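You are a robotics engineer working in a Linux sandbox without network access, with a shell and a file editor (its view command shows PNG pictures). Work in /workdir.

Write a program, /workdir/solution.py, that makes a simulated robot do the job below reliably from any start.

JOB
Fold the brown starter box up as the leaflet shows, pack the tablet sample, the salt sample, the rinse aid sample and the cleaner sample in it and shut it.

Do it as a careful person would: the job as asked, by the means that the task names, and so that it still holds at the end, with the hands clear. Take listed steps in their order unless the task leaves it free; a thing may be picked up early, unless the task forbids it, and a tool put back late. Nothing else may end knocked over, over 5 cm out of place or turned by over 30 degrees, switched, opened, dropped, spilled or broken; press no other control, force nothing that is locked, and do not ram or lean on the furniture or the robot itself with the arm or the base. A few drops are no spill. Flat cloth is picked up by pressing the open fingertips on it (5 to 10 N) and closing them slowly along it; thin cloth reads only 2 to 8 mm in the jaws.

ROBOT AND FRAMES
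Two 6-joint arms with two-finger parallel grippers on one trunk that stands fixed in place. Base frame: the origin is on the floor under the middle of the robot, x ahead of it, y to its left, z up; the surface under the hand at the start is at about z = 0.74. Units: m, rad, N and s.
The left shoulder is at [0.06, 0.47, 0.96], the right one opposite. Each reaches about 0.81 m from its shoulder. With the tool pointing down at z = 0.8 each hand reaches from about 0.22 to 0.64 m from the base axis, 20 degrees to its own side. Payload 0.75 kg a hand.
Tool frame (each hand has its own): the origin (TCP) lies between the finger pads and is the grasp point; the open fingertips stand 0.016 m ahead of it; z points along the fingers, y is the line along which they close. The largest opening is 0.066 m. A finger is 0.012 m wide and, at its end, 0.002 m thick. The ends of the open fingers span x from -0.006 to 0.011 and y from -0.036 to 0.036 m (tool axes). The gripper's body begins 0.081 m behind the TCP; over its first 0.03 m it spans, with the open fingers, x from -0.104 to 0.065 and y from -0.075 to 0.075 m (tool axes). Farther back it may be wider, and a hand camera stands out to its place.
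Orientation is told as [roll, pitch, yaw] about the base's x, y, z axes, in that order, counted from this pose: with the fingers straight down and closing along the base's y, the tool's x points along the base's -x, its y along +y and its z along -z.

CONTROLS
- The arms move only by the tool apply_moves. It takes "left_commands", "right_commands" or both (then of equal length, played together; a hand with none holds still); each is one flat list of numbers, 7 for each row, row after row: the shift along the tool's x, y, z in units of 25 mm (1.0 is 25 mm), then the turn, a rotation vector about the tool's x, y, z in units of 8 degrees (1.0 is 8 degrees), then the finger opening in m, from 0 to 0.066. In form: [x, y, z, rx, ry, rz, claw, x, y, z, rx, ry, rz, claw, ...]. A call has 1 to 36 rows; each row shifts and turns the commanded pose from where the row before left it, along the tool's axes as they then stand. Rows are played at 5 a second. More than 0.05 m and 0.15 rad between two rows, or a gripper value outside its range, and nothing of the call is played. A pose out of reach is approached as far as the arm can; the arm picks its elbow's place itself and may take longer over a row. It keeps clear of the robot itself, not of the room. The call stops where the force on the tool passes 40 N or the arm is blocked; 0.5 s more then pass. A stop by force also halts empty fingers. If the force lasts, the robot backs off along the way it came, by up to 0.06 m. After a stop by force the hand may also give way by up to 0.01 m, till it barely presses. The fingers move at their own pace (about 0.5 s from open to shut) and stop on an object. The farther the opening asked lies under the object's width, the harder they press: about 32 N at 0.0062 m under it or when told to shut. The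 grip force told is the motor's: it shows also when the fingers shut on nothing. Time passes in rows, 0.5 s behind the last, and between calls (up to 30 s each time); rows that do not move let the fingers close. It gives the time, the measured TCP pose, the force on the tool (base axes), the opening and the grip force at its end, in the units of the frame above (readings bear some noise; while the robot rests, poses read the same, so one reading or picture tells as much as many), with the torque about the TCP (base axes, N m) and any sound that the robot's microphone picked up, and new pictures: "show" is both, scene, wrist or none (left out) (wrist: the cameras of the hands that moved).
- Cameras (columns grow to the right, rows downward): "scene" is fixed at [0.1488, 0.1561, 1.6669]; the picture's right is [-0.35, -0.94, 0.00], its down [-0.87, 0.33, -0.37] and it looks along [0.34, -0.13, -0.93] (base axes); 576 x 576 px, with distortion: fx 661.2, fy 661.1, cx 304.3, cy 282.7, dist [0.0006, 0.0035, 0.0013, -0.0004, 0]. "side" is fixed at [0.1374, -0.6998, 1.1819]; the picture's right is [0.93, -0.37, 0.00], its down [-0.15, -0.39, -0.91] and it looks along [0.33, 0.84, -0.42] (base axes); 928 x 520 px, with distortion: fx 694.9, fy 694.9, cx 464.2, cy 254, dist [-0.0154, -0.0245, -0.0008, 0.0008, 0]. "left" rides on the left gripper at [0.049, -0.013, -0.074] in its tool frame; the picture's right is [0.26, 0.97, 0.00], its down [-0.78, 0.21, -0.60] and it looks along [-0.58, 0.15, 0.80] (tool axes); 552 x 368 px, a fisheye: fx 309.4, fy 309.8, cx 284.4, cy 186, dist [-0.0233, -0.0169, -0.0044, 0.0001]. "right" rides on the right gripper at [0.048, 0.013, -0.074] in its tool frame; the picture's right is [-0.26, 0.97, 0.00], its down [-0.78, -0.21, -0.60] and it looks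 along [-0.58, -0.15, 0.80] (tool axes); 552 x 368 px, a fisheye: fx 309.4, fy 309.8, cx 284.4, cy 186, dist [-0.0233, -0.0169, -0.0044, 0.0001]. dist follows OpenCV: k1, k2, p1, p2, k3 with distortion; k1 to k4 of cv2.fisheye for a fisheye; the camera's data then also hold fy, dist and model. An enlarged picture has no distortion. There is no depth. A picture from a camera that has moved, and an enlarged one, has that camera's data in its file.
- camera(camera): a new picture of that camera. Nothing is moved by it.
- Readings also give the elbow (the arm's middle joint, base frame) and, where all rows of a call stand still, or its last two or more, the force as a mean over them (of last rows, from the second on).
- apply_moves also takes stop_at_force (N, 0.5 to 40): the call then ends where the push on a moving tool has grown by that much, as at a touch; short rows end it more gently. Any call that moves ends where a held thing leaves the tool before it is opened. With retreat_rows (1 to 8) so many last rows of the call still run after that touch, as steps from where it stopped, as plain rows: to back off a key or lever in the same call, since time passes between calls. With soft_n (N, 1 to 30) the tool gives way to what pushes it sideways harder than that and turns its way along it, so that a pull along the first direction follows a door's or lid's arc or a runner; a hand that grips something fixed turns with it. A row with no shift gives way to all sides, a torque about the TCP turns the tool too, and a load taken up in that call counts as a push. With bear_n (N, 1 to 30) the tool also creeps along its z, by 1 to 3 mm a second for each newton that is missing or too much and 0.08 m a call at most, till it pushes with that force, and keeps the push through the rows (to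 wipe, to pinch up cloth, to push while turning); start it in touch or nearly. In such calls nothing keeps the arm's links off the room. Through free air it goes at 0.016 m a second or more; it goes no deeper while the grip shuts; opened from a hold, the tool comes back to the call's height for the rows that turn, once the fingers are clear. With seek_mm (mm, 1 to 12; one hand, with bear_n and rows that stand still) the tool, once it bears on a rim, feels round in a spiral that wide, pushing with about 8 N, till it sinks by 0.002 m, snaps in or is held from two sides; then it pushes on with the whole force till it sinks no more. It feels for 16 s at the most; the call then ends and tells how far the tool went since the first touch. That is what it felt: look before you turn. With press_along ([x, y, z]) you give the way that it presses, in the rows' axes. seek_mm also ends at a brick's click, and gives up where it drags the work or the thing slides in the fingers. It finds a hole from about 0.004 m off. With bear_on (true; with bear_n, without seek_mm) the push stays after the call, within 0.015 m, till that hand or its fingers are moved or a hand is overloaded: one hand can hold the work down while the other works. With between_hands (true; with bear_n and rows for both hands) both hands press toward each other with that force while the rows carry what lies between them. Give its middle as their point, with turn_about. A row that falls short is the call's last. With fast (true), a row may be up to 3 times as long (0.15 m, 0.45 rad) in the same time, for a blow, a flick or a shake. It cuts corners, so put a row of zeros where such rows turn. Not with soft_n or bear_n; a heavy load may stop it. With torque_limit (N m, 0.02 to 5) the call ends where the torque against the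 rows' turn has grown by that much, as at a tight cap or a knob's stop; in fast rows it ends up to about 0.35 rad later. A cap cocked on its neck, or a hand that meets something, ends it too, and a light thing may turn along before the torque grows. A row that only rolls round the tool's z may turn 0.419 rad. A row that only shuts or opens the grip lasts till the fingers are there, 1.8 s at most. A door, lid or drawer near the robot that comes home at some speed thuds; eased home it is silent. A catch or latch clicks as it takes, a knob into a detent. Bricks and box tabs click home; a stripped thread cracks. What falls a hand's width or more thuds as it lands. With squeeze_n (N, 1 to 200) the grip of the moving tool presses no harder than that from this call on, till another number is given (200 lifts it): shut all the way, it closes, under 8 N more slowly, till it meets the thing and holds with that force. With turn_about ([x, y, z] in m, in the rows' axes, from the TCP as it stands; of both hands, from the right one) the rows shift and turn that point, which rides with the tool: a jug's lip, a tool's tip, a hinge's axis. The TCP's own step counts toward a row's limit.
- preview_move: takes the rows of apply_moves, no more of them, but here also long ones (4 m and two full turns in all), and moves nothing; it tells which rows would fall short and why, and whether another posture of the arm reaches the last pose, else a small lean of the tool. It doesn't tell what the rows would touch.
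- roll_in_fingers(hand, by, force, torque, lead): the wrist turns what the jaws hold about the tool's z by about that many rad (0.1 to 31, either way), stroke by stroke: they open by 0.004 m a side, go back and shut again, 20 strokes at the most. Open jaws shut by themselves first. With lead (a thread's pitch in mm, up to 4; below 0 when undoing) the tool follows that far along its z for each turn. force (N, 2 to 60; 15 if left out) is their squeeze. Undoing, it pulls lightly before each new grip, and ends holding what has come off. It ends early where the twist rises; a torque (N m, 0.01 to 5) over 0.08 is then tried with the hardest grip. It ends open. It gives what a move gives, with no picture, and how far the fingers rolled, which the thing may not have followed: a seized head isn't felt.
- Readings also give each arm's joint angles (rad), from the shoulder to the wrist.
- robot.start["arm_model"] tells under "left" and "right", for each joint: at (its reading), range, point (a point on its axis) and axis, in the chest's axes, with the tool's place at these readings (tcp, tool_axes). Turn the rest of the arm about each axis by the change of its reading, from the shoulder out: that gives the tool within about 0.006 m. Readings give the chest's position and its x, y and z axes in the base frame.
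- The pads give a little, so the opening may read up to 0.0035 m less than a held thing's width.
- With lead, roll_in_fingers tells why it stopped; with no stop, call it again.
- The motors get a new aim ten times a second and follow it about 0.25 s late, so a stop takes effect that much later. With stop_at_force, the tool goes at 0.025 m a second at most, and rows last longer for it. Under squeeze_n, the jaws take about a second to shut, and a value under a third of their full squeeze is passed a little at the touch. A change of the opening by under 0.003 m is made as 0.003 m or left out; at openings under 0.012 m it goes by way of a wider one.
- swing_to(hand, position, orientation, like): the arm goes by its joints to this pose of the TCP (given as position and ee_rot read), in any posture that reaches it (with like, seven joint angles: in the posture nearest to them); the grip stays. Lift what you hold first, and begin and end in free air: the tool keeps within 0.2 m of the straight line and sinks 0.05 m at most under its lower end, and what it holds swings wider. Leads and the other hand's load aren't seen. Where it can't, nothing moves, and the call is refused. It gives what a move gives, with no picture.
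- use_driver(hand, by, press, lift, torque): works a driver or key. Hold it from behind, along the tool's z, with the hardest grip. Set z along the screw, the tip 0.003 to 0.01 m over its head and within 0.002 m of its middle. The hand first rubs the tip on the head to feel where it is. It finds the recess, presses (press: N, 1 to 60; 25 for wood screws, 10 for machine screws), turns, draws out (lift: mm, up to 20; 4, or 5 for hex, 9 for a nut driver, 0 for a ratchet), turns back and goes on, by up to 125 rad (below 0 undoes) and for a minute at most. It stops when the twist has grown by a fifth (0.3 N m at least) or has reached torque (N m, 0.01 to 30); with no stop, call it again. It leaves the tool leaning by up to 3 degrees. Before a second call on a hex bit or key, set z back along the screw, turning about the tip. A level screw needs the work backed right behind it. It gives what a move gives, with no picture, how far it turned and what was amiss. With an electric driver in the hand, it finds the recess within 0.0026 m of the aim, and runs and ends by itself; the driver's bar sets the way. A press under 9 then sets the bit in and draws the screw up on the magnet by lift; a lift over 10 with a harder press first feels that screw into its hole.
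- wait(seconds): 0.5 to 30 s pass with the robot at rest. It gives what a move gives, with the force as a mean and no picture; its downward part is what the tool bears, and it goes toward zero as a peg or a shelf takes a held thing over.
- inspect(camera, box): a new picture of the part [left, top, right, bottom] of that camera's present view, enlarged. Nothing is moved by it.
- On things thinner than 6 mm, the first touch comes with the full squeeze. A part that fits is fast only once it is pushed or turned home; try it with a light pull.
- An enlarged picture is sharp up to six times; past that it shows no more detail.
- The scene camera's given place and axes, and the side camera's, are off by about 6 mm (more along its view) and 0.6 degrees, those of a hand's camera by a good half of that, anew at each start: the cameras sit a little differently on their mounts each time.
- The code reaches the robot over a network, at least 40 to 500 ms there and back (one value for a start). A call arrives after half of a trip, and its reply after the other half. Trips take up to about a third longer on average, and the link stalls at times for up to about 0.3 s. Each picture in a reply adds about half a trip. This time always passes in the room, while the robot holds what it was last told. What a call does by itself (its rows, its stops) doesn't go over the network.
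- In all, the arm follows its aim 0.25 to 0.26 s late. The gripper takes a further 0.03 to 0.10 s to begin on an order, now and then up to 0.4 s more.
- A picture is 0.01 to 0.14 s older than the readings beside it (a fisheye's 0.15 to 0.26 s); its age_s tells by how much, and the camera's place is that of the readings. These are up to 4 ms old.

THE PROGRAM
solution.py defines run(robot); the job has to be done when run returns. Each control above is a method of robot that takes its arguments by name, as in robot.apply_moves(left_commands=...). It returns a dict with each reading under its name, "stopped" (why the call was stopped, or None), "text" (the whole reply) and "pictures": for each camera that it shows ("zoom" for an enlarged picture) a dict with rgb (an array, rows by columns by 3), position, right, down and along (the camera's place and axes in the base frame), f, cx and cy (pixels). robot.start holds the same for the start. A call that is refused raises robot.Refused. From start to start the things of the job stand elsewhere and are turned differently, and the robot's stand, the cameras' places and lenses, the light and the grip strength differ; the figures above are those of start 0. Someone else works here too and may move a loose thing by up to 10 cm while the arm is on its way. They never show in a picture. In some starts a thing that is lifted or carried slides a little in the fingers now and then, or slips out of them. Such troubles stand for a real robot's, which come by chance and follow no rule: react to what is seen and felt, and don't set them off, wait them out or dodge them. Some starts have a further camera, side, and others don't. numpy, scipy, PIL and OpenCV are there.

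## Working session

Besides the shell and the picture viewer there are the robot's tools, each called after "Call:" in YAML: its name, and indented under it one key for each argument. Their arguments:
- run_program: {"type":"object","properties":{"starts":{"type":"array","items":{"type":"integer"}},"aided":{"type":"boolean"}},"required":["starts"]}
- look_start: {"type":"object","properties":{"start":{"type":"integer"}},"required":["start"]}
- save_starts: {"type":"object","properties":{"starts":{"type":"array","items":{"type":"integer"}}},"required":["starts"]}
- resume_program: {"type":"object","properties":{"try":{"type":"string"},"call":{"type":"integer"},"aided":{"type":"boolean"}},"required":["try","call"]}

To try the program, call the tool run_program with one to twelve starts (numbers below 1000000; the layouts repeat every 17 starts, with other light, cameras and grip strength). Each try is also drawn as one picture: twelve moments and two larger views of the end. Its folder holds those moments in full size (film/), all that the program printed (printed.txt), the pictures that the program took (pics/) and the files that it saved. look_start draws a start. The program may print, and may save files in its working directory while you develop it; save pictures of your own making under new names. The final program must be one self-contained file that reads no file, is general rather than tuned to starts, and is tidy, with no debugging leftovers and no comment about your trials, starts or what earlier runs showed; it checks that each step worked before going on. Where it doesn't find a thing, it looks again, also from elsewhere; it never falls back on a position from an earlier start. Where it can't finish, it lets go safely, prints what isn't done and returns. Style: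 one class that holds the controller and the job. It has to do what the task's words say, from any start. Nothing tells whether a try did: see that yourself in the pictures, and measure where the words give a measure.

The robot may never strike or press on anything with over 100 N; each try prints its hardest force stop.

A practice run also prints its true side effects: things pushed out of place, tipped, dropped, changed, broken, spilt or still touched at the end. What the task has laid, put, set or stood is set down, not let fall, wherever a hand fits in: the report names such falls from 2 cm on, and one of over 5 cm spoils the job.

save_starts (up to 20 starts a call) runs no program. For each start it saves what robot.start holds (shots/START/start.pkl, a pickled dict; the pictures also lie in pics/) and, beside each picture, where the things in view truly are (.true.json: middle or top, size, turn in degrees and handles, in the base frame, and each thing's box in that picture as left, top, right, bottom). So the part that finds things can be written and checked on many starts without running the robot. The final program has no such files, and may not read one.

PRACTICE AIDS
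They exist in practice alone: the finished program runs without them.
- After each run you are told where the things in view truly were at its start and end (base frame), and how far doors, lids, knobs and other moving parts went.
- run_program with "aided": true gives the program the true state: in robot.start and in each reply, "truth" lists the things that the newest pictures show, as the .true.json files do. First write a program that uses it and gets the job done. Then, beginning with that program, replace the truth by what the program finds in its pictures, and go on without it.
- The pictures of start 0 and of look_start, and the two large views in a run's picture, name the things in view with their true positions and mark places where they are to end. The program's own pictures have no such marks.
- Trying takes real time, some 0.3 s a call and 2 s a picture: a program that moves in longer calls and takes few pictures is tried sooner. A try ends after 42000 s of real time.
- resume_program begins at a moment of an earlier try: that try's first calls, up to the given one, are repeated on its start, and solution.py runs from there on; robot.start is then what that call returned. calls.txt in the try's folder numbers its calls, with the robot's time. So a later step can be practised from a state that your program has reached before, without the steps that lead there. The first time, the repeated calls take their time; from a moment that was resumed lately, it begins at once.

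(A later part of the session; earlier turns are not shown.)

```bash
cd /workdir; cat src/40_fold*
```

```text
    # ------------------------------------------------------------------ folding

    def near(self):
        """The sign of the box's x on the side toward the robot."""
        return 1 if np.cos(self.yaw()) < 0 else -1

    def front_hand(self):
        return "left" if self.near() > 0 else "right"

    def lid_hand(self):
        return OTHER[self.front_hand()]

    def angle(self, name):
        return self.estimate[SLOTS[name]][0] / DEG

    def crease(self, name, along):
        """A point on a panel's crease, with the level direction from the panel toward it."""
        _, pivot, axis, _, _ = PANELS[name]
        spot = np.where(np.array(axis) == 0, pivot, along)
        return self.on_box(*spot, CARD / 2), about_z(self.yaw()) @ np.array([-axis[1], axis[0], 0.0]) * -1

    def drag(self, goal, spots):
        """Slide the box to a place (x, y, yaw) with one shut fingertip of each hand."""
        start = self.estimate[SLOTS["box"]].copy()
        change = np.r_[goal[:2] - start[:2], wrap(goal[2] - start[2])]
        press, tools, poses = -UP * 3.0, {}, {hand: [(self.aim[hand], 0.0)] for hand in HANDS}

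        def at(share, spot):
            x, y, yaw = start + change * share
            return np.array([x, y, TABLE]) + about_z(yaw) @ np.array([*spot, CARD + 0.5]) * MM

        for hand, spot in spots.items():
            options, card, arm = [], self.obstacles(), self.arm_points(OTHER[hand], poses[OTHER[hand]][:1])
            for tilt in range(5, 46, 5):
                for roll in range(-90, 91, 45):
                    tool = attitude(self.bearing(hand, at(0.5, spot)), tilt, roll)
                    lacks = self.crowding(hand, self.posture(hand, at(0, spot), tool), 0.0, card, arm)
                    options.append((abs(tilt - 15) / 10 + abs(roll) / 45 + 2 * lacks.sum(), 0,
                                    [(at(share, spot), tool, 0.0, FREE) for share in (0, 1)]))
            _, stops, poses[hand] = self.choose(hand, options)
            point, tools[hand], _, _ = stops[0]
            self.come_down(hand, (point + UP * 0.008, tools[hand], 0.0, FREE))
            self.settle(hand, 1.5 * MM)
            self.play({hand: self.line_track(hand, [(point + UP * 0.002, tools[hand], 0.0, FREE),
                                                    (point, tools[hand], 0.0, press)], 0.003)})
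        offset = {hand: (self.tip(hand) - at(0, spot)) * [1, 1, 0] for hand, spot in spots.items()}
        count = 2 + int(max(np.linalg.norm(at(1, spot) - at(0, spot)) for spot in spots.values()) / 0.005)
        self.play({hand: [(self.posture(hand, at(share, spot) + offset[hand], tools[hand]), 0.0, press)
                          for share in np.linspace(0, 1, count)[1:]] for hand, spot in spots.items()})
        for _ in range(3):
            miss = {hand: (at(1, spot) + offset[hand] - self.tip(hand)) * [1, 1, 0] for hand, spot in spots.items()}
            if max(np.linalg.norm(value) for value in miss.values()) < 0.003:
                break
            self.play({hand: self.line_track(hand, [(self.tip(hand, 0, self.aim[hand]) + miss[hand], tools[hand], 0.0,
                                                     press)], 0.003) for hand in spots})
        self.play({hand: self.line_track(hand, [(self.tip(hand), tools[hand], 0.0, press)], 0.004) for hand in spots})
        self.estimate[SLOTS["box"]] = start + change
        for hand in spots:
            self.withdraw(hand)

    def crack(self, hand, name, along, length, most=30, harder=0.0):
        """Break a flat panel's crease: with one fingertip pressed down inside it, squeeze the panel's edge and tip up."""
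        hinge, inward = self.crease(name, along)
        inside = min(OPEN - length - 0.006, 0.017)
        options = []
        for flip in (1, -1):
            for lean in range(-18, 19, 2):
                slant = np.arcsin(straddling(inward, 0, lean, flip)[2] @ unit([4.8, 0, 0.4])) / DEG
                if -13 < slant < 1:
                    pivot = hinge + inward * inside + UP * (CARD / 2 - 4.8 * np.sin(slant * DEG)) * MM
                    options.append((abs(slant + 5) / 8, flip,
                                    [(pivot, straddling(inward, tilt, lean, flip), OPEN - 0.005, FREE) for tilt in (0, -most)]))
        finger, stops, _ = self.choose(hand, options, self.obstacles(self.carried("front") + [name]))
        pivot, level = stops[0][:2]

        def row(height, tip_up, width, press, order=None):
            tool = turn(np.cross(UP, inward) * tip_up * DEG) @ level
            return self.posture(hand, pivot + UP * height * MM, tool, finger, width), order or width, -UP * press

        self.come_down(hand, (pivot + UP * 0.01, turn(np.cross(UP, inward) * -5 * DEG) @ level, OPEN, FREE), finger)
        self.settle(hand)
        width, press = length + inside - 0.002, 9.0
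        track = [row(6, -5, OPEN, 0), row(4, -5, OPEN, 0.5), row(2.7, -5, OPEN, 1.5)]
        track += [row(2.5, -5, gap, 1.5) for gap in np.linspace(OPEN, width, 4)[1:]]
        track += [row(1, -4, width, 3), row(0, -3.5, width, 6), row(0, -3.3, width, press)]
        self.doubtful = [name]
        self.play({hand: track}, squeeze_n=9 + harder)
        width = self.reply[hand + "_width"]
        self.play({hand: [row(0, -3.3, width - less * MM, press, width - 0.012) for less in (1, 1.5, 2, 2)]})
        goal = press + harder + (7 if inward @ (pivot - SHOULDER[hand]) < 0 else 0)
        tipped = -3.3
        for tip_up in range(0, most + 1, 6):
            width = self.reply[hand + "_width"]
            self.play({hand: [row(0, tipped + (tip_up - tipped) * share, width, press + (goal - press) * share,
                                  width - 0.01) for share in (0.25, 0.5, 0.75, 1)]}, squeeze_n=self.SQ[min(tip_up // 6, 2)] + harder)
            self.note_crack(hand, tip_up, goal)
            tipped, press = tip_up, goal
            goal = np.clip(press + (27 - np.linalg.norm(self.reply[hand + "_contact_force"])) * 0.4, 8, 20)
            if self.reply[hand + "_width"] < width - 0.004 and self.reply[hand + "_grip_force"] < 1.5:
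                break
        else:
            self.reply = self.robot.wait(seconds=2.5)
        self.play({hand: [row(0, tipped, width, 9, width - 0.01), row(0, tipped, min(width + 0.005, OPEN), 5),
                          row(0, 0.8 * tipped, min(width + 0.01, OPEN), 2.5), row(1, 0.6 * tipped, OPEN, 0),
                          row(3, 0.4 * tipped, OPEN, 0), row(6, 0.2 * tipped, OPEN, 0), row(12, 0, OPEN, 0)]})
        self.estimate[SLOTS[name]] = 25 * DEG
        self.withdraw(hand)

    SQ = (9, 14, 16)

    def note_crack(self, hand, tip_up, goal):
        pass

    @staticmethod
    def swept(inward, angle):
        """Along a panel that is folded by an angle, and the way that it moves on."""
        c, s = np.cos(angle * DEG), np.sin(angle * DEG)
        return UP * s - inward * c, UP * c + inward * s

    def lifting_stops(self, hinge, inward, edge, tool, width):
        """Stops at which the flat of the outer finger takes a raised edge along till its panel is steep."""
        reach = edge - hinge
        length, first = np.linalg.norm(reach), np.arctan2(reach[2], -reach @ inward) / DEG
        down = unit(tool[:, 2] - np.cross(inward, UP) * (np.cross(inward, UP) @ tool[:, 2]))
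        below = min(0.013, (edge[2] - TABLE - 0.002 - abs(tool[2] @ [0.0048, 0, 0.0004])) / -down[2])
        stops = [(edge + down * below - inward * 0.013, tool, width, FREE)]
        for angle in (first, *np.arange(first + 12, 65, 18), max(72, first + 5)):
            outward, forward = self.swept(inward, angle)
            bite = np.interp(angle, (20, 60), (4.5, 1.0))
            stops.append((hinge + outward * length + down * below, tool, width, forward * (angle > first) * 1.5 - outward * bite))
        return stops

    def fold_over(self, hand, name, along, edge, peak, spots, dwell=8.0, width=0.03):
        """Lift a cracked panel by its edge and press it far over, for it to stand up when it has sprung back."""
        hinge, inward = self.crease(name, along)
        radius, options = np.linalg.norm(edge - hinge) - 0.012, []
        for flip in (1, -1):
            for tilt in (28, 22, 16, 10):
                for lean in range(-40, 41, 4):
                    stops = self.lifting_stops(hinge, inward, edge, straddling(inward, tilt, lean, flip), width)
                    for angle in (*np.arange(95, peak - 5, 22), peak, peak):
                        outward, forward = self.swept(inward, angle)
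                        stops.append((hinge + outward * radius - forward * 0.003,
                                      straddling(inward, min(tilt, 15), lean, flip), width, forward * 0.07 / radius))
                    options.append(((28 - tilt) / 3 + abs(lean) / 12, -flip, stops))
        finger, stops, poses = self.choose(hand, options, self.obstacles(self.carried(name)))
        self.hold_down(OTHER[hand], spots, poses)
        self.come_down(hand, stops[0], finger)
        self.settle(hand)
        self.doubtful = self.carried(name)
        self.glide(hand, *stops[1], 0.003, finger)
        self.trace(hand, stops[2:], finger, 0.004)
        self.reply = self.robot.wait(seconds=dwell)
        self.estimate[SLOTS[name]] = 0.58 * peak * DEG
        self.withdraw(hand, UP * 0.025 - inward * 0.02)
        self.withdraw(OTHER[hand])

    def carried(self, name):
        """A panel and all that hang on it."""
        return [name] + [other for child in FOLDS if PANELS[child][0] == name for other in self.carried(child)]

    def on_panel(self, name, x, y):
        shift, axes = self.panel_frames()[name]
        return shift + axes @ [x * MM, y * MM, 0]

    def fold_ear(self, hand, name, spots, peak=135, dwell=4.0):
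        """Turn an ear far round into the box. It is pushed low down, lest its side wall give way instead."""
        sign, end = (1 if name.endswith("+") else -1), (-1 if name.startswith("ear") else 1)
        shift, axes = self.panel_frames()[PANELS[name][0]]
        outward, along = about_z(self.yaw()) @ [sign, 0, 0], about_z(self.yaw()) @ [0, end, 0]
        first, options = self.angle(name), []

        def stop(angle, way, flip, width, force):
            c, s = np.cos(angle * DEG), np.sin(angle * DEG)
            forward = axes @ [0, -end * s, c]
            point = shift + axes @ np.array([sign * 100, end * (68 + 44 * c), 44 * s]) * MM - forward * 0.002
            point[2] = TABLE + np.interp(angle, (first, peak), (19, 10)) * MM
            y = unit(np.cross(way, np.cross(UP, forward))) * flip
            return point, np.stack([np.cross(y, way), y, way], 1), width, forward * force

        for out in (6, 10, 14):
            for lean in (15, 20, 25, 30, 35):
                way = unit(-UP - outward * np.tan(out * DEG) - along * np.tan(lean * DEG))
                for flip in (1, -1):
                    stops = [stop(first - 16, way, flip, 0.04, 0), stop(first, way, flip, 0.025, 0.3)]
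                    stops += [stop(angle, way, flip, 0.016, 0.8) for angle in (*np.linspace(first, peak, 7)[1:], peak)]
                    finger = -1 if stops[1][1][:, 1] @ outward < 0 else 1
                    options.append((abs(out - 10) / 3 + abs(lean - 25) / 5, finger, stops))
        finger, stops, poses = self.choose(hand, options, self.obstacles([name, PANELS[name][0]]))
        self.hold_down(OTHER[hand], spots, poses)
        self.doubtful = self.carried(PANELS[name][0])
        self.come_down(hand, stops[0], finger)
        self.trace(hand, stops[1:], finger, most=3.0)
        self.estimate[SLOTS[name]] = 0.58 * peak * DEG
        self.reply = self.robot.wait(seconds=dwell)
        self.glide(hand, *stops[-4][:2], width=0.02, finger=finger)
        self.withdraw(hand, -stops[-4][1][:, 2] * 0.04)
        self.withdraw(OTHER[hand])

    def roll_front(self, spots):
        """Roll the wall top and the inner wall over the ears, and squeeze the tabs into their slots.

        The back of the inner finger does the rolling. It lets the front wall lean out a little, so that the wall top
        slides over the ears and draws the sides upright."""
        hand, inward = self.front_hand(), self.crease("front", 0)[1]
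        _, y, z = self.in_box(self.on_panel("inner", 0, -165.5))
        way = [(y - 20, z - 12, 28, 48, 0, 0), (-98, 74, 28, 48, 1, 0), (-78, 77, 28, 48, 1.5, 0), (-62, 78, 28, 48, 2, 0),
               (-49, 72, 28, 52, 2, -1), (-41, 62, 25, 56, 1.5, -2), (-38, 51, 20, 58, 0.5, -2.5), (-39, 43, 15, 58, 0.5, -3),
               (-39, 35, 10, 50, 0, -3), (-39, 27, 3, 39, 0, -3), (-40, 19, -5, 37, 0, -2), (-42, 13, -12, 37, 0, -1)]
        options = [(abs(lean) / 12, flip,
                    [(self.on_box(0, y, z), straddling(inward, tilt, lean, flip), width * MM, inward * on + UP * up)
                     for y, z, tilt, width, on, up in way]) for flip in (1, -1) for lean in range(-18, 19, 6)]
        finger, stops, poses = self.choose(hand, options, self.obstacles(self.carried("front")))

        def clamping(tilt):
            tool = turn(np.cross(inward, UP) * (tilt + 12) * DEG) @ stops[-1][1]
            along = np.cross(inward, UP)
            return self.on_box(0, -73, 47) + unit(tool[:, 2] - along * (along @ tool[:, 2])) * 0.032, tool

        poses.append((self.posture(hand, *clamping(-28), -finger, 0.012), 0.012))
        self.hold_down(OTHER[hand], spots, poses)
        self.doubtful = ["side+", "side-", "ear+", "ear-", *self.carried("front")]
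        self.come_down(hand, stops[0], finger)
        self.play({hand: [(self.aim[hand], stops[0][2], FREE)]}, squeeze_n=200)
        clicks = self.clicks
        self.trace(hand, stops[1:], finger)
        for tilt, order in ((-12, 0.03), (-12, 0.025), (-12, 0), (-16, 0), (-20, 0), (-24, 0), (-28, 0), (-12, 0), (0, 0),
                            (-12, 0), (-20, 0), (-28, 0)):
            goal = self.posture(hand, *clamping(tilt), -finger, max(order, self.reply[hand + "_width"]))
            self.play({hand: [(q, order, FREE) for q in np.linspace(self.aim[hand], goal, 4)[[1, 2, 3, 3]]]})
            self.note_clamp(hand, tilt)
            if self.clicks >= clicks + 2:
                break
        self.set_width(hand, 0.035)
        self.glide(hand, self.on_box(0, -68, 30), clamping(0)[1])
        for name in self.doubtful:
            self.estimate[SLOTS[name]] = 90 * DEG
        self.withdraw(hand)
        self.withdraw(OTHER[hand])

    def note_clamp(self, hand, tilt):
        pass

    # ------------------------------------------------------------------ the lid

    def hold_tray(self):
        """Take a side wall between the jaws, with the hand leaning out of the lid's way."""
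        hand, options = self.front_hand(), []
        for name in ("side+", "side-"):
            hinge, inward = self.crease(name, -18)
            for flip in (1, -1):
                for lean in range(-46, 47, 4):
                    tool = straddling(inward, 0, lean, flip)
                    toward_lid = tool[:, 2] @ about_z(self.yaw())[:, 1]
                    if toward_lid > 0.3:
                        options.append((abs(toward_lid - 0.55) * 40, 0, [(hinge + UP * 0.029, tool, 0.03, FREE)]))
        _, stops, poses = self.choose(hand, options, self.obstacles(["side+", "side-"]))
        point, tool, width, _ = stops[0]
        self.come_down(hand, (point + UP * 0.03, tool, width, FREE))
        self.settle(hand)
        self.glide(hand, point)
        self.set_width(hand, 0.0, squeeze_n=200)
        self.glide(hand, point, push=-UP * 9)
        return poses

    def raise_back(self, top):
        """Lift the lid by a wing, which turns between the pads, till the back wall's crease has given way."""
        hand, options, kept = self.lid_hand(), [], self.estimate.copy()
        arm = self.arm_points(OTHER[hand], self.hold_tray())
        self.doubtful = ["rear+", "rear-", *self.carried("back")]
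        for name, sign in (("wing+", 1), ("wing-", -1)):
            path, self.estimate = [], kept.copy()
            for angle in np.linspace(self.angle("back"), top, 8):
                self.estimate[SLOTS["back"]], self.estimate[SLOTS["lid"]] = angle * DEG, 0.2 * angle * DEG
                axes = self.panel_frames()[name][1]
                path.append((self.on_panel(name, sign * 103, 170), axes[:, 0] * -sign, axes[:, 1], axes[:, 2], angle))
            for flip in (1, -1):
                for slip in (0.8, 0.9, 1.0):
                    stops = []
                    for point, root, along, normal, angle in path:
                        lean = (10 + slip * angle) * DEG
                        way = root * np.cos(lean) - along * np.sin(lean)
                        stops.append((point, np.stack([np.cross(normal * flip, way), normal * flip, way], 1), 0.0, along * 1.0))
                    options.append((abs(slip - 0.8) * 10, 0, stops))
        self.estimate = kept
        _, stops, _ = self.choose(hand, options, None, arm)
        point, tool, _, _ = stops[0]
        self.come_down(hand, (point - tool[:, 2] * 0.03, tool, 0.04, FREE))
        self.settle(hand)
        self.glide(hand, point)
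        self.set_width(hand, 0.0, squeeze_n=8)
        self.trace(hand, stops[1:], most=2.0)
        self.reply = self.robot.wait(seconds=4)
        self.trace(hand, [(point, tool, width, FREE) for point, tool, width, _ in stops[-2:-4:-1]], most=1.0)
        self.set_width(hand, 0.04)
        self.withdraw(hand, -stops[-3][1][:, 2] * 0.04)
        self.estimate[SLOTS["back"]] = 0.5 * top * DEG
        self.set_width(OTHER[hand], 0.02)
        self.withdraw(OTHER[hand])

    def on_lid(self, angle, radius, height):
        """A point (mm) beside the lid, when the back wall is upright and the lid folded by an angle; and the way it shuts."""
        hinge, inward = self.crease("back", 0)
        outward, forward = self.swept(inward, 90 + angle)
        return hinge + UP * 0.045 + (outward * radius - forward * height) * MM, forward

    def lowering_stops(self):
        """One finger pushes the back wall up and the lid far over; the other finger ends behind the back wall."""
        hinge, inward = self.crease("back", 0)
        reach = self.on_panel("lid", 0, 249.5) - hinge
        first = np.arctan2(reach[2], -reach @ inward) / DEG
        options = []
        for flip in (1, -1):
            for lean in range(-24, 25, 6):
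                tool = straddling(inward, 48, lean, flip)
                ramp = (inward * np.sin(20 * DEG) - UP * np.cos(20 * DEG)) * 0.028 - inward * 0.003
                stops = [(hinge + reach + ramp - inward * back, tool, 0.02, FREE) for back in (0.025, 0.005)]
                for angle in np.linspace(first, 66, 4)[1:]:
                    outward, forward = self.swept(inward, angle)
                    stops.append((hinge + outward * 0.177 + ramp, tool, 0.02, forward * 0.4 - outward * 0.5))
                outward, forward = self.swept(inward, 82)
                stops.append((hinge + outward * 0.14 - forward * 0.003, tool, 0.03, forward * 0.5))
                for angle, radius in ((10, 82), (22, 64), (35, 54), (47, 48), (57, 48), (64, 48), (64, 48)):
                    point, forward = self.on_lid(angle, radius, 2.5)
                    stops.append((point, straddling(inward, 44, lean, flip), 0.057, forward * 70 / radius))
                options.append((abs(lean) / 8, flip, stops))
        return self.choose(self.lid_hand(), options)

    def tucking_stops(self, arm):
        """From the top of the front wall round the flap; then one finger on the lid and one bending the flap in."""
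        inward = self.crease("front", 0)[1]
        round_flap = [(-67, 48, 55, 0), (-72, 54, 55, 0), (-100, 62, 50, 0), (-95, 125, 35, 0), (-40, 150, 15, 40)]
        tuck = [(48, 25, 66, 0), (62, 25, 66, 0), (67, 25, 66, 0), (67, 32, 50, 0.6), (67, 40, 38, 1.4), (72, 40, 38, 1.4),
                (77.5, 40, 38, 1.4), (78.5, 28, 46, 0), (80, 15, 60, 0), (85, 12, 62, 0), (90, 10, 62, 0)]
        options = []
        for flip in (1, -1):
            for lean in range(-24, 25, 6):
                stops = [(self.on_box(0, y, z), straddling(inward, tilt, lean, flip), width * MM, FREE)
                         for y, z, tilt, width in round_flap]
                for angle, tilt, width, squeeze in tuck:
                    point, forward = self.on_lid(angle, 98, 2)
                    stops.append((point, straddling(inward, tilt - 90 + max(angle, 67), lean, flip), width * MM,
                                  forward * 0.6 * (angle > 62) + inward * squeeze))
                options.append((abs(lean) / 6, flip, stops))
        return self.choose(self.front_hand(), options, None, arm)

    def shut_lid(self):
        """Fold the lid down, tuck the springy flap in behind the front wall, and press the lid home."""
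        front, rear, inward = self.front_hand(), self.lid_hand(), self.crease("front", 0)[1]
        pusher, lowering, poses = self.lowering_stops()
        finger, stops, _ = self.tucking_stops(self.arm_points(rear, poses[-1:]))
        point, tool, _, _ = stops[0]
        self.come_down(front, (point + UP * 0.008, tool, 0.0, FREE))
        self.settle(front)
        self.play({front: self.line_track(front, [(point + UP * 0.001, tool, 0.0, FREE), (point, tool, 0.0, -UP * 2),
                                                  (point, tool, 0.0, -UP * 5)], 0.003)})
        self.doubtful = ["rear+", "rear-", *self.carried("back")]
        self.come_down(rear, lowering[0], pusher)
        self.trace(rear, lowering[1:], pusher, most=2.0)
        self.play({front: self.line_track(front, stops[:2], 0.002, finger)})
        self.note_step()
        self.play({front: self.line_track(front, stops[2:6], 0.012, finger)})
        self.settle(front)
        self.note_step()
        self.note_lid()
        self.trace(front, stops[6:], finger, 0.004, most=2.5)
        self.estimate[SLOTS["back"]] = self.estimate[SLOTS["lid"]] = self.estimate[SLOTS["flap"]] = 90 * DEG
        self.reply = self.robot.wait(seconds=8)
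        self.withdraw(rear, UP * 0.01 + inward * 0.015)
        self.withdraw(front)

    def note_step(self):
        pass

    def note_lid(self):
        pass
```

```bash
cd /workdir; cat src/30_vision*; cat exp/lib_a.py exp/a.py exp/all.py dev/mk.py dev/last.sh dev/logs.sh dev/off.py
```

```text
    # ------------------------------------------------------------------ cameras

    @staticmethod
    def given_camera(picture):
        left, _, right = np.linalg.svd(np.stack([picture["right"], picture["down"], picture["along"]], 1))
        return np.array(picture["position"], float), left @ right

    @staticmethod
    def lens(picture, points):
        """Pixels of points given in the camera's axes."""
        x, y, z = points[..., 0], points[..., 1], points[..., 2]
        if picture.get("model") == "fisheye":
            radius = np.hypot(x, y) + 1e-12
            angle = np.minimum(np.arctan2(radius, z), 1.4)
            scale = angle * np.polyval(np.r_[picture["dist"][::-1], 1], angle ** 2) / radius
            a, b = x * scale, y * scale
        else:
            a, b = x / z, y / z
            if picture.get("model") == "radial":
                k1, k2, p1, p2, k3 = picture["dist"]
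                r2 = a * a + b * b
                scale = 1 + r2 * (k1 + r2 * (k2 + r2 * k3))
                a, b = (a * scale + 2 * p1 * a * b + p2 * (r2 + 2 * a * a),
                        b * scale + p1 * (r2 + 2 * b * b) + 2 * p2 * a * b)
        return np.stack([picture["cx"] + picture["f"] * a, picture["cy"] + picture.get("fy", picture["f"]) * b], -1)

    def wrist_mount(self, hand, estimate):
        place, axes = self.mount[hand]
        values = estimate[SLOTS[hand]]
        return place + values[6:9], turn(values[9:12]) @ axes

    def camera_pose(self, view, estimate=None):
        estimate = self.estimate if estimate is None else estimate
        name = view["camera"]
        values = estimate[SLOTS[name]]
        if name == "scene":
            place, axes = self.given_camera(self.scene_camera)
            return place + values[:3], turn(values[3:]) @ axes
        tcp, tool, _, _ = self.chain(name, view["joints"][name] + values[:6])
        place, axes = self.wrist_mount(name, estimate)
        return tcp + tool @ place, tool @ axes

    def project(self, view, points, estimate=None):
        place, axes = self.camera_pose(view, estimate)
        return self.lens(view, (points - place) @ axes)

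    def as_view(self, camera, picture):
        """A picture together with the arms' readings, and the maps that edges are sought in."""
        view = dict(picture, camera=camera)
        view["joints"] = {hand: self.read_joints(hand) for hand in HANDS}
        view["widths"] = {hand: self.reply[hand + "_width"] for hand in HANDS}
        colour = cv2.GaussianBlur(np.asarray(picture["rgb"], np.float32), (0, 0), 0.7)
        view["brown"] = (colour[..., 0] - colour[..., 2]) / (colour.sum(-1) + 60)
        view["light"] = np.log(colour.mean(-1) + 12)
        return view

    def look(self, camera, point=None, size=None):
        """A new view; of the scene camera, with a point, enlarged to the square of that size around it."""
        if point is None:
            return self.as_view(camera, self.robot.camera(camera=camera)["pictures"][camera])
        whole = dict(self.scene_camera, camera="scene")
        height, width = whole["rgb"].shape[:2]
        u, v = self.project(whole, np.asarray(point))
        half = min(size / 2 * whole["f"] / np.linalg.norm(point - whole["position"]), min(width, height) / 2)
        u, v = np.clip(u, half, width - half), np.clip(v, half, height - half)
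        box = [int(u - half), int(v - half), int(u + half), int(v + half)]
        return self.as_view("scene", self.robot.inspect(camera="scene", box=box)["pictures"]["zoom"])

    @staticmethod
    def sample(image, pixels):
        pixels = pixels.astype(np.float32)
        return cv2.remap(image, pixels[..., 0], pixels[..., 1], cv2.INTER_LINEAR, borderMode=cv2.BORDER_REPLICATE)

    def hidden_by_arms(self, view):
        """The pixels that the robot's own arms may cover."""
        mask = np.zeros(view["brown"].shape, np.uint8)
        place, axes = self.camera_pose(view)
        for hand in HANDS:
            q = view["joints"][hand] + self.estimate[SLOTS[hand]][:6]
            parts = self.arm_parts(hand, q, view["widths"][hand])
            if hand == view["camera"]:
                parts = [piece for finger in parts[:2] for piece in (finger[:8], finger[4:])]
            for part in parts:
                local = (np.vstack([part, ((part[:, None] + part) / 2).reshape(-1, 3)]) - place) @ axes
                local = local[local[:, 2] > 0.004]
                if len(local) > 2:
                    pixels = np.clip(self.lens(view, local), -4000, 4000).astype(np.int32)
                    cv2.fillConvexPoly(mask, cv2.convexHull(pixels), 1)
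        mask = cv2.dilate(mask, np.ones((7, 7), np.uint8))
        mask[:3], mask[-3:], mask[:, :3], mask[:, -3:] = 1, 1, 1, 1
        if view.get("model") == "fisheye":
            v, u = np.indices(mask.shape)
            mask[np.hypot(u - view["cx"], v - view["cy"]) > 0.95 * view["f"]] = 1
        return mask.astype(np.float32)

    # ------------------------------------------------------------------ the box as a model

    @staticmethod
    def cut_edges():
        """Points along the cut edges of each panel, with their outward directions."""
        edges = {}
        for name, (_, _, _, corners, cuts) in PANELS.items():
            corners = np.array(corners, float)
            points, normals = [], []
            for cut in cuts:
                a, b = corners[int(cut, 16)], corners[(int(cut, 16) + 1) % len(corners)]
                normal = unit([b[1] - a[1], a[0] - b[0], 0])
                normal *= np.sign(normal[:2] @ ((a + b) / 2 - corners.mean(0)))
                count = max(1, int(np.linalg.norm(b - a) / 4))
                for share in (np.arange(count) + 0.5) / count:
                    points.append([*(a + (b - a) * share), 0])
                    normals.append(normal)
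            if points:
                edges[name] = np.array(points) * MM, np.array(normals)
        return edges

    def panel_frames(self, estimate=None):
        """For each panel, the shift and the turn that take its flat coordinates into the room."""
        estimate = self.estimate if estimate is None else estimate
        x, y, yaw = estimate[SLOTS["box"]]
        frames = {"base": (np.array([x, y, TABLE + CARD * MM / 2]), about_z(yaw))}
        for name in FOLDS:
            parent, pivot, axis, _, _ = PANELS[name]
            pivot = np.array([*pivot, 0]) * MM
            fold = turn(np.array([*axis, 0]) * estimate[SLOTS[name]][0])
            shift, axes = frames[parent]
            frames[name] = shift + axes @ (pivot - fold @ pivot), axes @ fold
        return frames

    def on_box(self, x, y, z):
        """A point given in mm in the box's axes, z counted from the table."""
        place = self.estimate[SLOTS["box"]]
        return np.array([place[0], place[1], TABLE]) + about_z(place[2]) @ np.array([x, y, z]) * MM

    def in_box(self, point):
        place = self.estimate[SLOTS["box"]]
        return (point - [place[0], place[1], TABLE]) @ about_z(place[2]) / MM

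    def yaw(self):
        return self.estimate[SLOTS["box"]][2]

    def covered(self, points, eye, frames, skip):
        """Which points lie behind a panel as seen from eye."""
        hidden = np.zeros(len(points), bool)
        for name, (shift, axes) in frames.items():
            if name == skip:
                continue
            local, origin = (points - shift) @ axes / MM, (eye - shift) @ axes / MM
            behind = local[:, 2] * np.sign(origin[2]) < 0
            share = origin[2] / np.where(behind, origin[2] - local[:, 2], 1)
            hit = origin[:2] + (local[:, :2] - origin[:2]) * share[:, None]
            hull = cv2.convexHull(np.array(PANELS[name][3], np.float32))[:, 0]
            along = unit(np.roll(hull, -1, 0) - hull)
            offset = hit[:, None] - hull
            inside = (along[:, 0] * offset[..., 1] - along[:, 1] * offset[..., 0]).min(1) > -2
            hidden |= behind & inside
        return hidden

    def seek_steps(self, view, pixels, normals, reach, image, least, mask=None):
        """Along each normal, the strongest drop of the image within reach; tells where and whether found."""
        steps = np.arange(-reach - 3, reach + 3.1, 0.5)
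        line = pixels[:, None] + normals[:, None] * steps[:, None]
        profile = self.sample(image, line)
        drop = cv2.GaussianBlur(profile[:, :-4] - profile[:, 4:], (5, 1), 1.0)
        if mask is not None:
            blocked = self.sample(mask, line)
            drop[blocked[:, :-4] + blocked[:, 4:] > 0] = 0
        peak = np.zeros(drop.shape, bool)
        peak[:, 1:-1] = (drop[:, 1:-1] >= drop[:, :-2]) & (drop[:, 1:-1] > drop[:, 2:])
        best = np.argmax(drop * peak / (1 + (steps[2:-2] / reach) ** 2), 1).clip(1, drop.shape[1] - 2)
        a, b, c = (drop[np.arange(len(best)), best + k] for k in (-1, 0, 1))
        offset = steps[best + 2] + 0.25 * np.clip((a - c) / np.minimum(a + c - 2 * b, -1e-9), -1, 1)
        return pixels + normals * offset[:, None], b > least

    def image_normals(self, view, local, along, outward):
        """Pixels of edge points in the camera's axes, and the outward normals of the edges in the picture."""
        pixels = self.lens(view, local)
        tangent = unit(self.lens(view, local + along * 1e-4) - pixels)
        normals = np.stack([tangent[:, 1], -tangent[:, 0]], 1)
        side = ((self.lens(view, local + outward * 1e-4) - pixels) * normals).sum(1)
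        return pixels, normals * np.sign(side)[:, None], np.abs(side) / 0.1

    def match_card(self, view, reach):
        """Pair the visible cut edges of the model with edges in the picture."""
        eye, camera = self.camera_pose(view)
        frames = self.panel_frames()
        mask = self.hidden_by_arms(view)
        names, flat, world, along, outward = [], [], [], [], []
        for name, (points, normals) in self.edges.items():
            shift, axes = frames[name]
            face = np.sign((eye - shift) @ axes[:, 2]) * CARD * MM / 2
            points = points + [0, 0, face]
            spots = shift + points @ axes.T
            free = ~self.covered(spots, eye, frames, name)
            beyond = spots + normals @ axes.T * 4 * MM + unit(spots - eye) * 0.3
            free &= ~self.covered(beyond, eye, frames, name)
            names += [name] * free.sum()
            flat.append(points[free])
            world.append(spots[free])
            outward.append(normals[free] @ axes.T)
            along.append(np.cross(axes[:, 2], outward[-1]))
        names, flat = np.array(names), np.vstack(flat)
        local = (np.vstack(world) - eye) @ camera
        pixels, normals, scale = self.image_normals(view, local, np.vstack(along) @ camera, np.vstack(outward) @ camera)
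        seen = (local[:, 2] > 0.02) & (self.sample(mask, pixels[None])[0] == 0)
        if not seen.any():
            return None
        targets, found = self.seek_steps(view, pixels[seen], normals[seen], reach, view["brown"], 0.025, mask)
        names, flat = names[seen], flat[seen]
        groups = [(name, np.flatnonzero(names == name)) for name in np.unique(names)]

        def misses(estimate):
            spots, placed = np.empty_like(flat), self.panel_frames(estimate)
            for name, rows in groups:
                spots[rows] = placed[name][0] + flat[rows] @ placed[name][1].T
            return ((self.project(view, spots, estimate) - targets) * normals[seen]).sum(1)

        return dict(misses=misses, found=found, names=names, targets=targets, weight=1.0, view=view)

    def match_fingers(self, view, reach):
        """Pair the outlines of a hand's own fingertips with the picture: this ties its camera to them."""
        hand = view["camera"]
        points, along = [], []
        for side in (-1, 1):
            for a, b in np.array(FINGER_OUTLINE) * MM:
                for share in np.linspace(0.15, 0.9, 6):
                    points.append((a + (b - a) * share + [0, view["widths"][hand] / 2, 0]) * [1, side, 1])
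                    along.append(unit(b - a) * [1, side, 1])
        points, along = np.array(points), np.array(along)
        place, axes = self.wrist_mount(hand, self.estimate)
        inside = np.array([1.0, 36.5, 5.0]) * MM * np.c_[np.ones(36), np.sign(points[:, 1]), np.ones(36)]
        pixels, normals, _ = self.image_normals(view, (points - place) @ axes, along @ axes, (points - inside) @ axes)
        targets, found = self.seek_steps(view, pixels, normals, min(reach, 25), -view["light"], 0.15)

        def misses(estimate):
            place, axes = self.wrist_mount(hand, estimate)
            return ((self.lens(view, (points - place) @ axes) - targets) * normals).sum(1)

        return dict(misses=misses, found=found, names=np.array(["finger"] * 36), targets=targets, weight=0.5, view=view)

    def refine(self, views, free, reaches, prior=None, spread=None, fingers=False):
        """Move the free unknowns till the model's edges lie on those in the views; returns the last pairing."""
        index = np.arange(len(SPREAD))
        columns = np.concatenate([index[SLOTS[name]] for name in free])
        prior = self.estimate.copy() if prior is None else prior
        spread = SPREAD if spread is None else spread
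        matches = []
        for reach in reaches:
            matches = [self.match_card(view, reach) for view in views]
            if fingers:
                matches += [self.match_fingers(view, reach) for view in views if view["camera"] in free[:2]
                            and view["camera"] != "scene"]
            matches = [match for match in matches if match and match["found"].any()]
            scale = max(0.7, reach / 6)
            for match in matches:
                base = match["misses"](self.estimate)
                idle = np.concatenate([index[SLOTS[name]] for name in ("left", "right", "scene")
                                       if name != match["view"]["camera"]])
                match["slope"] = np.stack([base * 0 if column in idle else
                                           (match["misses"](self.estimate + 1e-5 * (index == column)) - base) / 1e-5
                                           for column in columns], 1)
            for _ in range(4):
                normal = np.diag(spread[columns] ** -2.0)
                pull = (self.estimate - prior)[columns] * spread[columns] ** -2.0
                for match in matches:
                    misses = match["misses"](self.estimate)
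                    weights = match["weight"] * match["found"] / (1 + (misses / scale) ** 2) / (3 * scale) ** 2
                    normal += match["slope"].T @ (match["slope"] * weights[:, None])
                    pull += match["slope"].T @ (weights * misses)
                self.estimate[columns] -= np.linalg.solve(normal, pull)
        for match in matches:
            match["good"] = match["found"] & (np.abs(match["misses"](self.estimate)) < 1.5)
        return matches

    @staticmethod
    def agreement(matches):
        """The share of the model's visible edge points that the pictures bear out."""
        return sum(match["good"].sum() for match in matches) / max(30, sum(len(match["good"]) for match in matches))

    def table_map(self, view, image, height, cell, x_range=(0.12, 0.86), y_range=(-0.55, 0.55)):
        """An image redrawn as a map of the level at that height above the table: rows along x, columns along y."""
        x, y = np.meshgrid(np.arange(*x_range, cell), np.arange(*y_range, cell), indexing="ij")
        pixels = self.project(view, np.stack([x, y, np.full_like(x, TABLE + height)], -1))
        inside = ((pixels > 0) & (pixels < np.array(image.shape[1::-1]) - 1)).all(-1)
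        return self.sample(image, pixels), inside, x, y

    def spot_blank(self, view):
        """Search the whole table for the outline of the flat blank."""
        cell = 0.004
        brown, inside, x, y = self.table_map(view, view["brown"], 0.0, cell, (0.0, 0.86), (-0.7, 0.7))
        inside &= self.table_map(view, self.hidden_by_arms(view), 0.0, cell, (0.0, 0.86), (-0.7, 0.7))[0] == 0
        low, high = np.percentile(brown[inside & (x > 0.3) & (x < 0.65) & (np.abs(y) < 0.22)], (15, 85))
        card = (np.clip((brown - (low + high) / 2) / (high - low) * 4, -1, 1) * (inside & (x > 0.22))).astype(np.float32)
        best = (-np.inf,)
        for yaw in np.arange(0, 360, 3) * DEG:
            shape = np.zeros((131, 131), np.uint8)
            for _, _, _, corners, _ in PANELS.values():
                corners = (np.array(corners) - [0, 59]) @ about_z(yaw)[:2, :2].T * MM / cell + 65
                cv2.fillPoly(shape, [np.round(corners[:, ::-1] * 8).astype(np.int32)], 1, shift=3)
            pattern = 2.0 * shape - cv2.dilate(shape, np.ones((9, 9), np.uint8))
            pattern -= 0.7 * cv2.erode(shape, np.ones((9, 9), np.uint8))
            score = cv2.filter2D(card, -1, pattern.astype(np.float32), borderType=cv2.BORDER_CONSTANT)
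            at = np.unravel_index(score.argmax(), score.shape)
            best = max(best, (score[at], *(np.array([x[at], y[at]]) - about_z(yaw)[:2, 1] * 0.059), wrap(yaw)))
        self.estimate[SLOTS["box"]] = best[1:]
        return self.agreement(self.refine([view], ["box"], (10, 6, 4, 3)))

    def survey_postures(self, hand):
        """Postures that show the blank to a hand's camera while they exercise every joint."""
        side, middle = SIDE[hand], self.on_box(0, 50, 0)
        for heading, tilt, roll, distance in ((50, 8, -110, 0.17), (95, 35, -130, 0.13), (50, 42, -70, 0.13),
                                              (5, 35, -10, 0.13), (50, 0, -10, 0.10), (100, 35, -20, 0.16),
                                              (50, 40, 40, 0.19), (5, 30, 100, 0.12), (50, 8, 100, 0.18),
                                              (95, 30, 70, 0.12)):
            tool = attitude(-side * heading, tilt, -side * roll)
            point = middle - tool[:, 2] * distance
            point[0] = max(point[0], 0.29)
            point[2] = max(point[2], TABLE + 0.11)
            for _ in range(20):
                q = self.posture(hand, point, tool)
                if self.in_range(q) and q[2] > 0.6:
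                    yield q
                    break
                point = point + unit((SHOULDER[hand] - point) * [0.3, 1, 0]) * 0.012

    def calibrate(self):
        """Find the blank, and from views of it the true joint angles and the true places of the cameras."""
        for hand in HANDS:
            self.swing(hand, self.parked(hand))
        self.spot_blank(self.look("scene"))
        views = [self.look("scene", self.on_box(0, 59, 0), 0.56)]
        for hand in HANDS:
            for q in self.survey_postures(hand):
                self.swing(hand, q)
                self.reply = self.robot.wait(seconds=0.5)
                views.append(self.look(hand))
            self.swing(hand, self.parked(hand))
        return self.fit_survey(views)

    def fit_survey(self, views):
        prior = np.zeros(len(SPREAD))
        prior[SLOTS["box"]] = self.estimate[SLOTS["box"]]
        matches = self.refine(views, ["left", "right", "scene", "box"], (60, 45, 30, 18, 10, 6, 4, 3), prior, fingers=True)
        for hand in HANDS:
            self.aim[hand] = self.aim[hand] + self.estimate[SLOTS[hand]][:6]
        return matches

class Base(Dev):
    verbose=0; only=None; cracks=False; aided=True
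    def __init__(s,*a): super().__init__(*a); s.sidecam=getattr(s,'sidecam',None); s.notes=[]; s.checks=[]; s.ops=getattr(s,'ops',0)
    def note_choice(s,hand,cost,finger,stops,poses,lacks):
        if s.verbose: log('  choice',hand,'cost %.0f'%cost,'lacks',lacks.round(0),'at',s.in_box(stops[0][0]).round(0),'z',(stops[0][1][:,2]@about_z(s.yaw())).round(2),'q',np.degrees(poses[0][0]).round(0))
        if cost>15 and cost<250 or lacks.sum()>4: s.notes.append('%s%.0f%s'%(hand[0],cost,lacks.round().astype(int).tolist() if lacks.sum()>1 else ''))
    def peek(s,P=None,size=.2):
        s.look('scene',s.on_box(0,0,0) if P is None else P,size); f=s.robot.fresh
        return {k:round(x['now']) for k,x in f.items() if 'now' in x and abs(x['now'])>1.5 and (s.only is None or k in s.only)}
    def trace(s,hand,stops,finger=0,step=.005,most=5.0,extra=FREE):
        for st in stops:
            extra=super().trace(hand,[st],finger,step,most,extra)
            if s.verbose>2: s.side(st[0],.2)
            if s.verbose: log('    ',s.in_box(st[0]).round(0),'lag',((st[0]-s.tip(hand,finger))@about_z(s.yaw())/MM).round(0),'x',(extra@about_z(s.yaw())).round(1),'w%.0f'%(s.reply[hand+'_width']*1e3),'F',np.round(s.reply[hand+'_contact_force']).astype(int),'q',np.degrees(s.aim[hand]).round().astype(int),s.peek(st[0]) if s.verbose>1 else '')
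        if s.aided and s.doubtful: s.notes.append('held '+' '.join('%s%d'%kv for kv in s.peek(stops[-1][0]).items() if kv[0] in s.doubtful))
        return extra
    def note_crack(s,h,a,P):
        s.notes.append('%.1f/%.0f/%.0f'%(s.reply[h+'_width']*1e3,s.reply[h+'_grip_force'],np.linalg.norm(s.reply[h+'_contact_force'])))
        if s.cracks: log('    crack',a,'P%.0f'%P,'w%.1f'%(s.reply[h+'_width']*1e3),'g%.0f'%s.reply[h+'_grip_force'],'F%.0f'%np.linalg.norm(s.reply[h+'_contact_force']),s.in_box(s.tip(h,-1)).round(1),s.in_box(s.tip(h,1)).round(1),s.peek(s.tip(h)),(np.array(s.robot.T['box']['centre'])*1e3).round().astype(int).tolist(),s.robot.T['box']['tilt'])
        if s.cracks>1: s.side(s.tip(h),.13)
    def note_clamp(s,h,t): s.notes.append('%d:%.0f'%(t,s.reply[h+'_width']*1e3))
    def note_seen(s,n,q,p): s.notes.append('seen %.2f %s'%(q,None if p is None else ((p-s.samples[n][0])*[1e3,1e3,57]).round().astype(int).tolist()))
    def fit_box(s,views,names):
        before=s.estimate.copy(); s.robot.look_near(s); s.adopt()
        s.checks.append(dict(views=[i for i,v in enumerate(s.views) if any(v['rgb'] is w['rgb'] for w in views)],names=list(names),before=before,truth=s.estimate.copy(),fresh=set(s.robot.recent),op=s.op,samples=dict(s.samples)))
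        s.robot.recent=set(); b=s.estimate[SLOTS['box']]; d=(b-before[SLOTS['box']]); d[2]=wrap(d[2])
        log('%2d c%d t%.0f %s'%(s.ops,s.robot.n,s.reply['time'],s.op),'|',' '.join(s.notes),'=>',' '.join('%s%.0f'%(k,s.angle(k)) for k in FOLDS if abs(s.estimate-s.last)[SLOTS[k]]>2*DEG),'@%.0f,%.0f,%.0f'%(b[0]*1e3,b[1]*1e3,b[2]/DEG) if s.op=='drag' or np.abs(d*[1e3,1e3,100]).max()>2.5 else '','d%s'%(d*[1e3,1e3,57]).round().astype(int).tolist() if np.abs(d*[1e3,1e3,100]).max()>2.5 else '')
        s.notes=[]; s.op=''
    def check(s):
        s.robot.recent=set(); super().check(); s.last=s.estimate.copy(); s.checkpoint(str(s.ops)); s.ops+=1
    def calibrate(s):
        super().calibrate(); s.last=s.estimate.copy(); s.op='cal'; s.check()
    def back_off(s): s.notes.append('BACKOFF'); super().back_off()
def _tag(name):
    def f(s,*a,**k):
        s.op=' '.join([name]+[str(x) for x in a if isinstance(x,str) and x not in HANDS]); return getattr(StarterBoxJob,name)(s,*a,**k)
    setattr(Base,name,f)
for _n in('drag','crack','fold_over','fold_ear','roll_front','pack','pull_sample','raise_back','shut_lid'): _tag(_n)
def print(*a):
    if 'stopped' not in a[0]: log('   PRINT',*a)
class Exp(Base):
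    def crack2(self, hand, name, along, length, inside, squeeze, goal, stepdeg, slow, sq2=None, want=-5):
        hinge, inward = self.crease(name, along); options = []
        for flip in (1, -1):
            for lean in range(-18, 19, 2):
                slant = np.arcsin(straddling(inward, 0, lean, flip)[2] @ unit([4.8, 0, 0.4])) / DEG
                if -20 < slant < 8:
                    pivot = hinge + inward * inside + UP * (CARD / 2 - 4.8 * np.sin(slant * DEG)) * MM
                    options.append((abs(slant - want) / 2, flip, [(pivot, straddling(inward, tilt, lean, flip), OPEN - 0.005, FREE) for tilt in (0, -30)]))
        finger, stops, _ = self.choose(hand, options, self.obstacles([name]))
        pivot, level = stops[0][:2]
        def row(height, tip_up, width, press, order=None):
            tool = turn(np.cross(UP, inward) * tip_up * DEG) @ level
            return self.posture(hand, pivot + UP * height * MM, tool, finger, width), order or width, -UP * press
        self.come_down(hand, (pivot + UP * 0.01, turn(np.cross(UP, inward) * -5 * DEG) @ level, OPEN, FREE), finger)
        self.settle(hand)
        width, press = length + inside - 0.002, 9.0
        track = [row(6, -5, OPEN, 0), row(4, -5, OPEN, 0.5), row(2.7, -5, OPEN, 1.5)]
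        track += [row(2.5, -5, gap, 1.5) for gap in np.linspace(OPEN, width, 4)[1:]]
        track += [row(1, -4, width, 3), row(0, -3.5, width, 6), row(0, -3.3, width, press)]
        self.doubtful = [name]
        def tell(tag):
            self.peek(self.tip(hand)); a=self.robot.T[name]['now']; d=self.tip(hand,-finger)-self.tip(hand,finger); phi=np.degrees(np.arcsin(d[2]/np.linalg.norm(d)))
            self.notes.append('%.0f/%.0f'%(a,self.reply[hand+'_grip_force']))
            if tag=='shut': self.notes.append('w%.1f ov%.1f'%(self.reply[hand+'_width']*1e3,length*1e3*np.sin(a*DEG)-d[2]*1e3))
            if 0: log('  %s t%.1f ang %.1f phi %.1f w%.1f g%.0f F%.0f overlap %.2f'%(tag,self.reply['time'],a,phi,self.reply[hand+'_width']*1e3,self.reply[hand+'_grip_force'],np.linalg.norm(self.reply[hand+'_contact_force']),length*1e3*np.sin(a*DEG)-d[2]*1e3),self.in_box(self.tip(hand,finger)).round(1))
        self.play({hand: track}, squeeze_n=squeeze); tell('down')
        width = self.reply[hand + "_width"]
        self.play({hand: [row(0, -3.3, width - less * MM, press, width - 0.012) for less in (1, 1.5, 2, 2)]}); tell('shut')
        tipped = -3.3
        for tip_up in np.arange(-1, 31, stepdeg):
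            width = self.reply[hand + "_width"]
            self.play({hand: [row(0, tipped + (tip_up - tipped) * share, width, press + (goal - press) * share, width - 0.01) for share in np.linspace(0,1,slow+1)[1:]]},squeeze_n=sq2 if sq2 and tip_up>0 else squeeze)
            tipped, press = tip_up, goal; tell('%3d'%tip_up)
            if self.reply[hand + "_width"] < width - 0.003: break
        self.play({hand: [row(0, tipped, width, 9, width - 0.01), row(0, tipped, min(width + 0.005, OPEN), 5), row(0, 0.8 * tipped, min(width + 0.01, OPEN), 2.5), row(1, 0.6 * tipped, OPEN, 0), row(3, 0.4 * tipped, OPEN, 0), row(6, 0.2 * tipped, OPEN, 0), row(12, 0, OPEN, 0)]})
        self.withdraw(hand); self.check()
    def main(s):
        s.crack2('left','side-',-35,.045,.015,5,14,1.5,1)
        s.crack2('left','side-',-35,.045,.015,9,14,1.5,1,want=0)
        s.crack2('left','side-',-35,.045,.015,9,14,1.5,1,want=-14)
        s.crack2('left','side-',-35,.045,.015,9,14,1.5,1,18)
        s.crack2('right','wing-',196,.0375,.007,5,14,1.5,1)
        s.crack2('right','wing-',196,.0375,.007,9,14,1.5,1,16)
        s.crack2('right','flap',0,.0365,.007,9,14,1.5,1,16,0)
class Exp(Base):
    def main(s):
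        if not s.ops: s.calibrate(); s.survey_table()
        if s.angle('wing+')<12 and s.angle('wing-')<12: s.fold_tray()
        if s.angle('back')<10: s.fold_lid(); s.fill()
        s.shut(); log('DONE')
"""mk.py exp.py [run_dir checkpoint]: builds solution.py for a practice run"""
import sys,glob,pickle,base64,zlib
src=''.join(open(f).read() for f in sorted(glob.glob('src/[1-8]*.py')))+open('dev/devlib.py').read()+''.join(open(f).read() for f in sorted(glob.glob('exp/lib_*.py')))+open(sys.argv[1]).read()
st='None'
if len(sys.argv)>2:
    d=glob.glob(f'runs/{sys.argv[2]}'+('' if '_' in sys.argv[2] else '*'))[0]; b=open(f'{d}/ck_{sys.argv[3]}.pkl','rb').read(); st=f'__import__("base64").b64decode({base64.b64encode(b)!r})'
    print('resume',d,'call',pickle.loads(b)['_n'])
src+=f'\ndef run(robot): devrun(robot,Exp,{st})\n'
compile(src,'s','exec'); open('solution.py','w').write(src)
#!/bin/bash
cd /workdir; d=$(ls -d runs/* | tail -1); echo $d; cut -c1-${1:-220} $d/log.txt
#!/bin/bash
# logs.sh n [width]
cd /workdir; for d in $(ls -d runs/* | tail -$1); do echo "== $d"; cut -c1-${2:-200} $d/log.txt; done
import glob,pickle,sys
OFFLINE=True
exec(''.join(open(f).read() for f in sorted(glob.glob('/workdir/src/[1-8]*.py')))+open('/workdir/dev/devlib.py').read())
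class FakeRobot:
    Refused=Exception
    def __init__(s,start): s.start=start
def fresh(start): return Dev(FakeRobot(pickle.load(open(f'/workdir/shots/{start}/start.pkl','rb'))))
def loadrun(run):
    d=glob.glob(f'/workdir/runs/{run}*')[0]; D=pickle.load(open(d+'/views.pkl','rb')); j=fresh(0); j.mount=D['mount']; j.scene_camera=D['scene_camera']; j.estimate=D['estimate']; V=[]
    for v in D['views']:
        w=StarterBoxJob.as_view(j,v['camera'],v); w.update(v); V.append(w)
    return j,V
def grid(ims,cols,out='/workdir/view/a.png',scale=1):
    h=max(i.shape[0] for i in ims); w=max(i.shape[1] for i in ims); M=np.zeros((-(-len(ims)//cols)*h,cols*w,3),np.uint8)
    for k,i in enumerate(ims): M[k//cols*h:k//cols*h+i.shape[0],k%cols*w:k%cols*w+i.shape[1]]=i
    cv2.imwrite(out,cv2.resize(M,None,fx=scale,fy=scale,interpolation=cv2.INTER_AREA))
```

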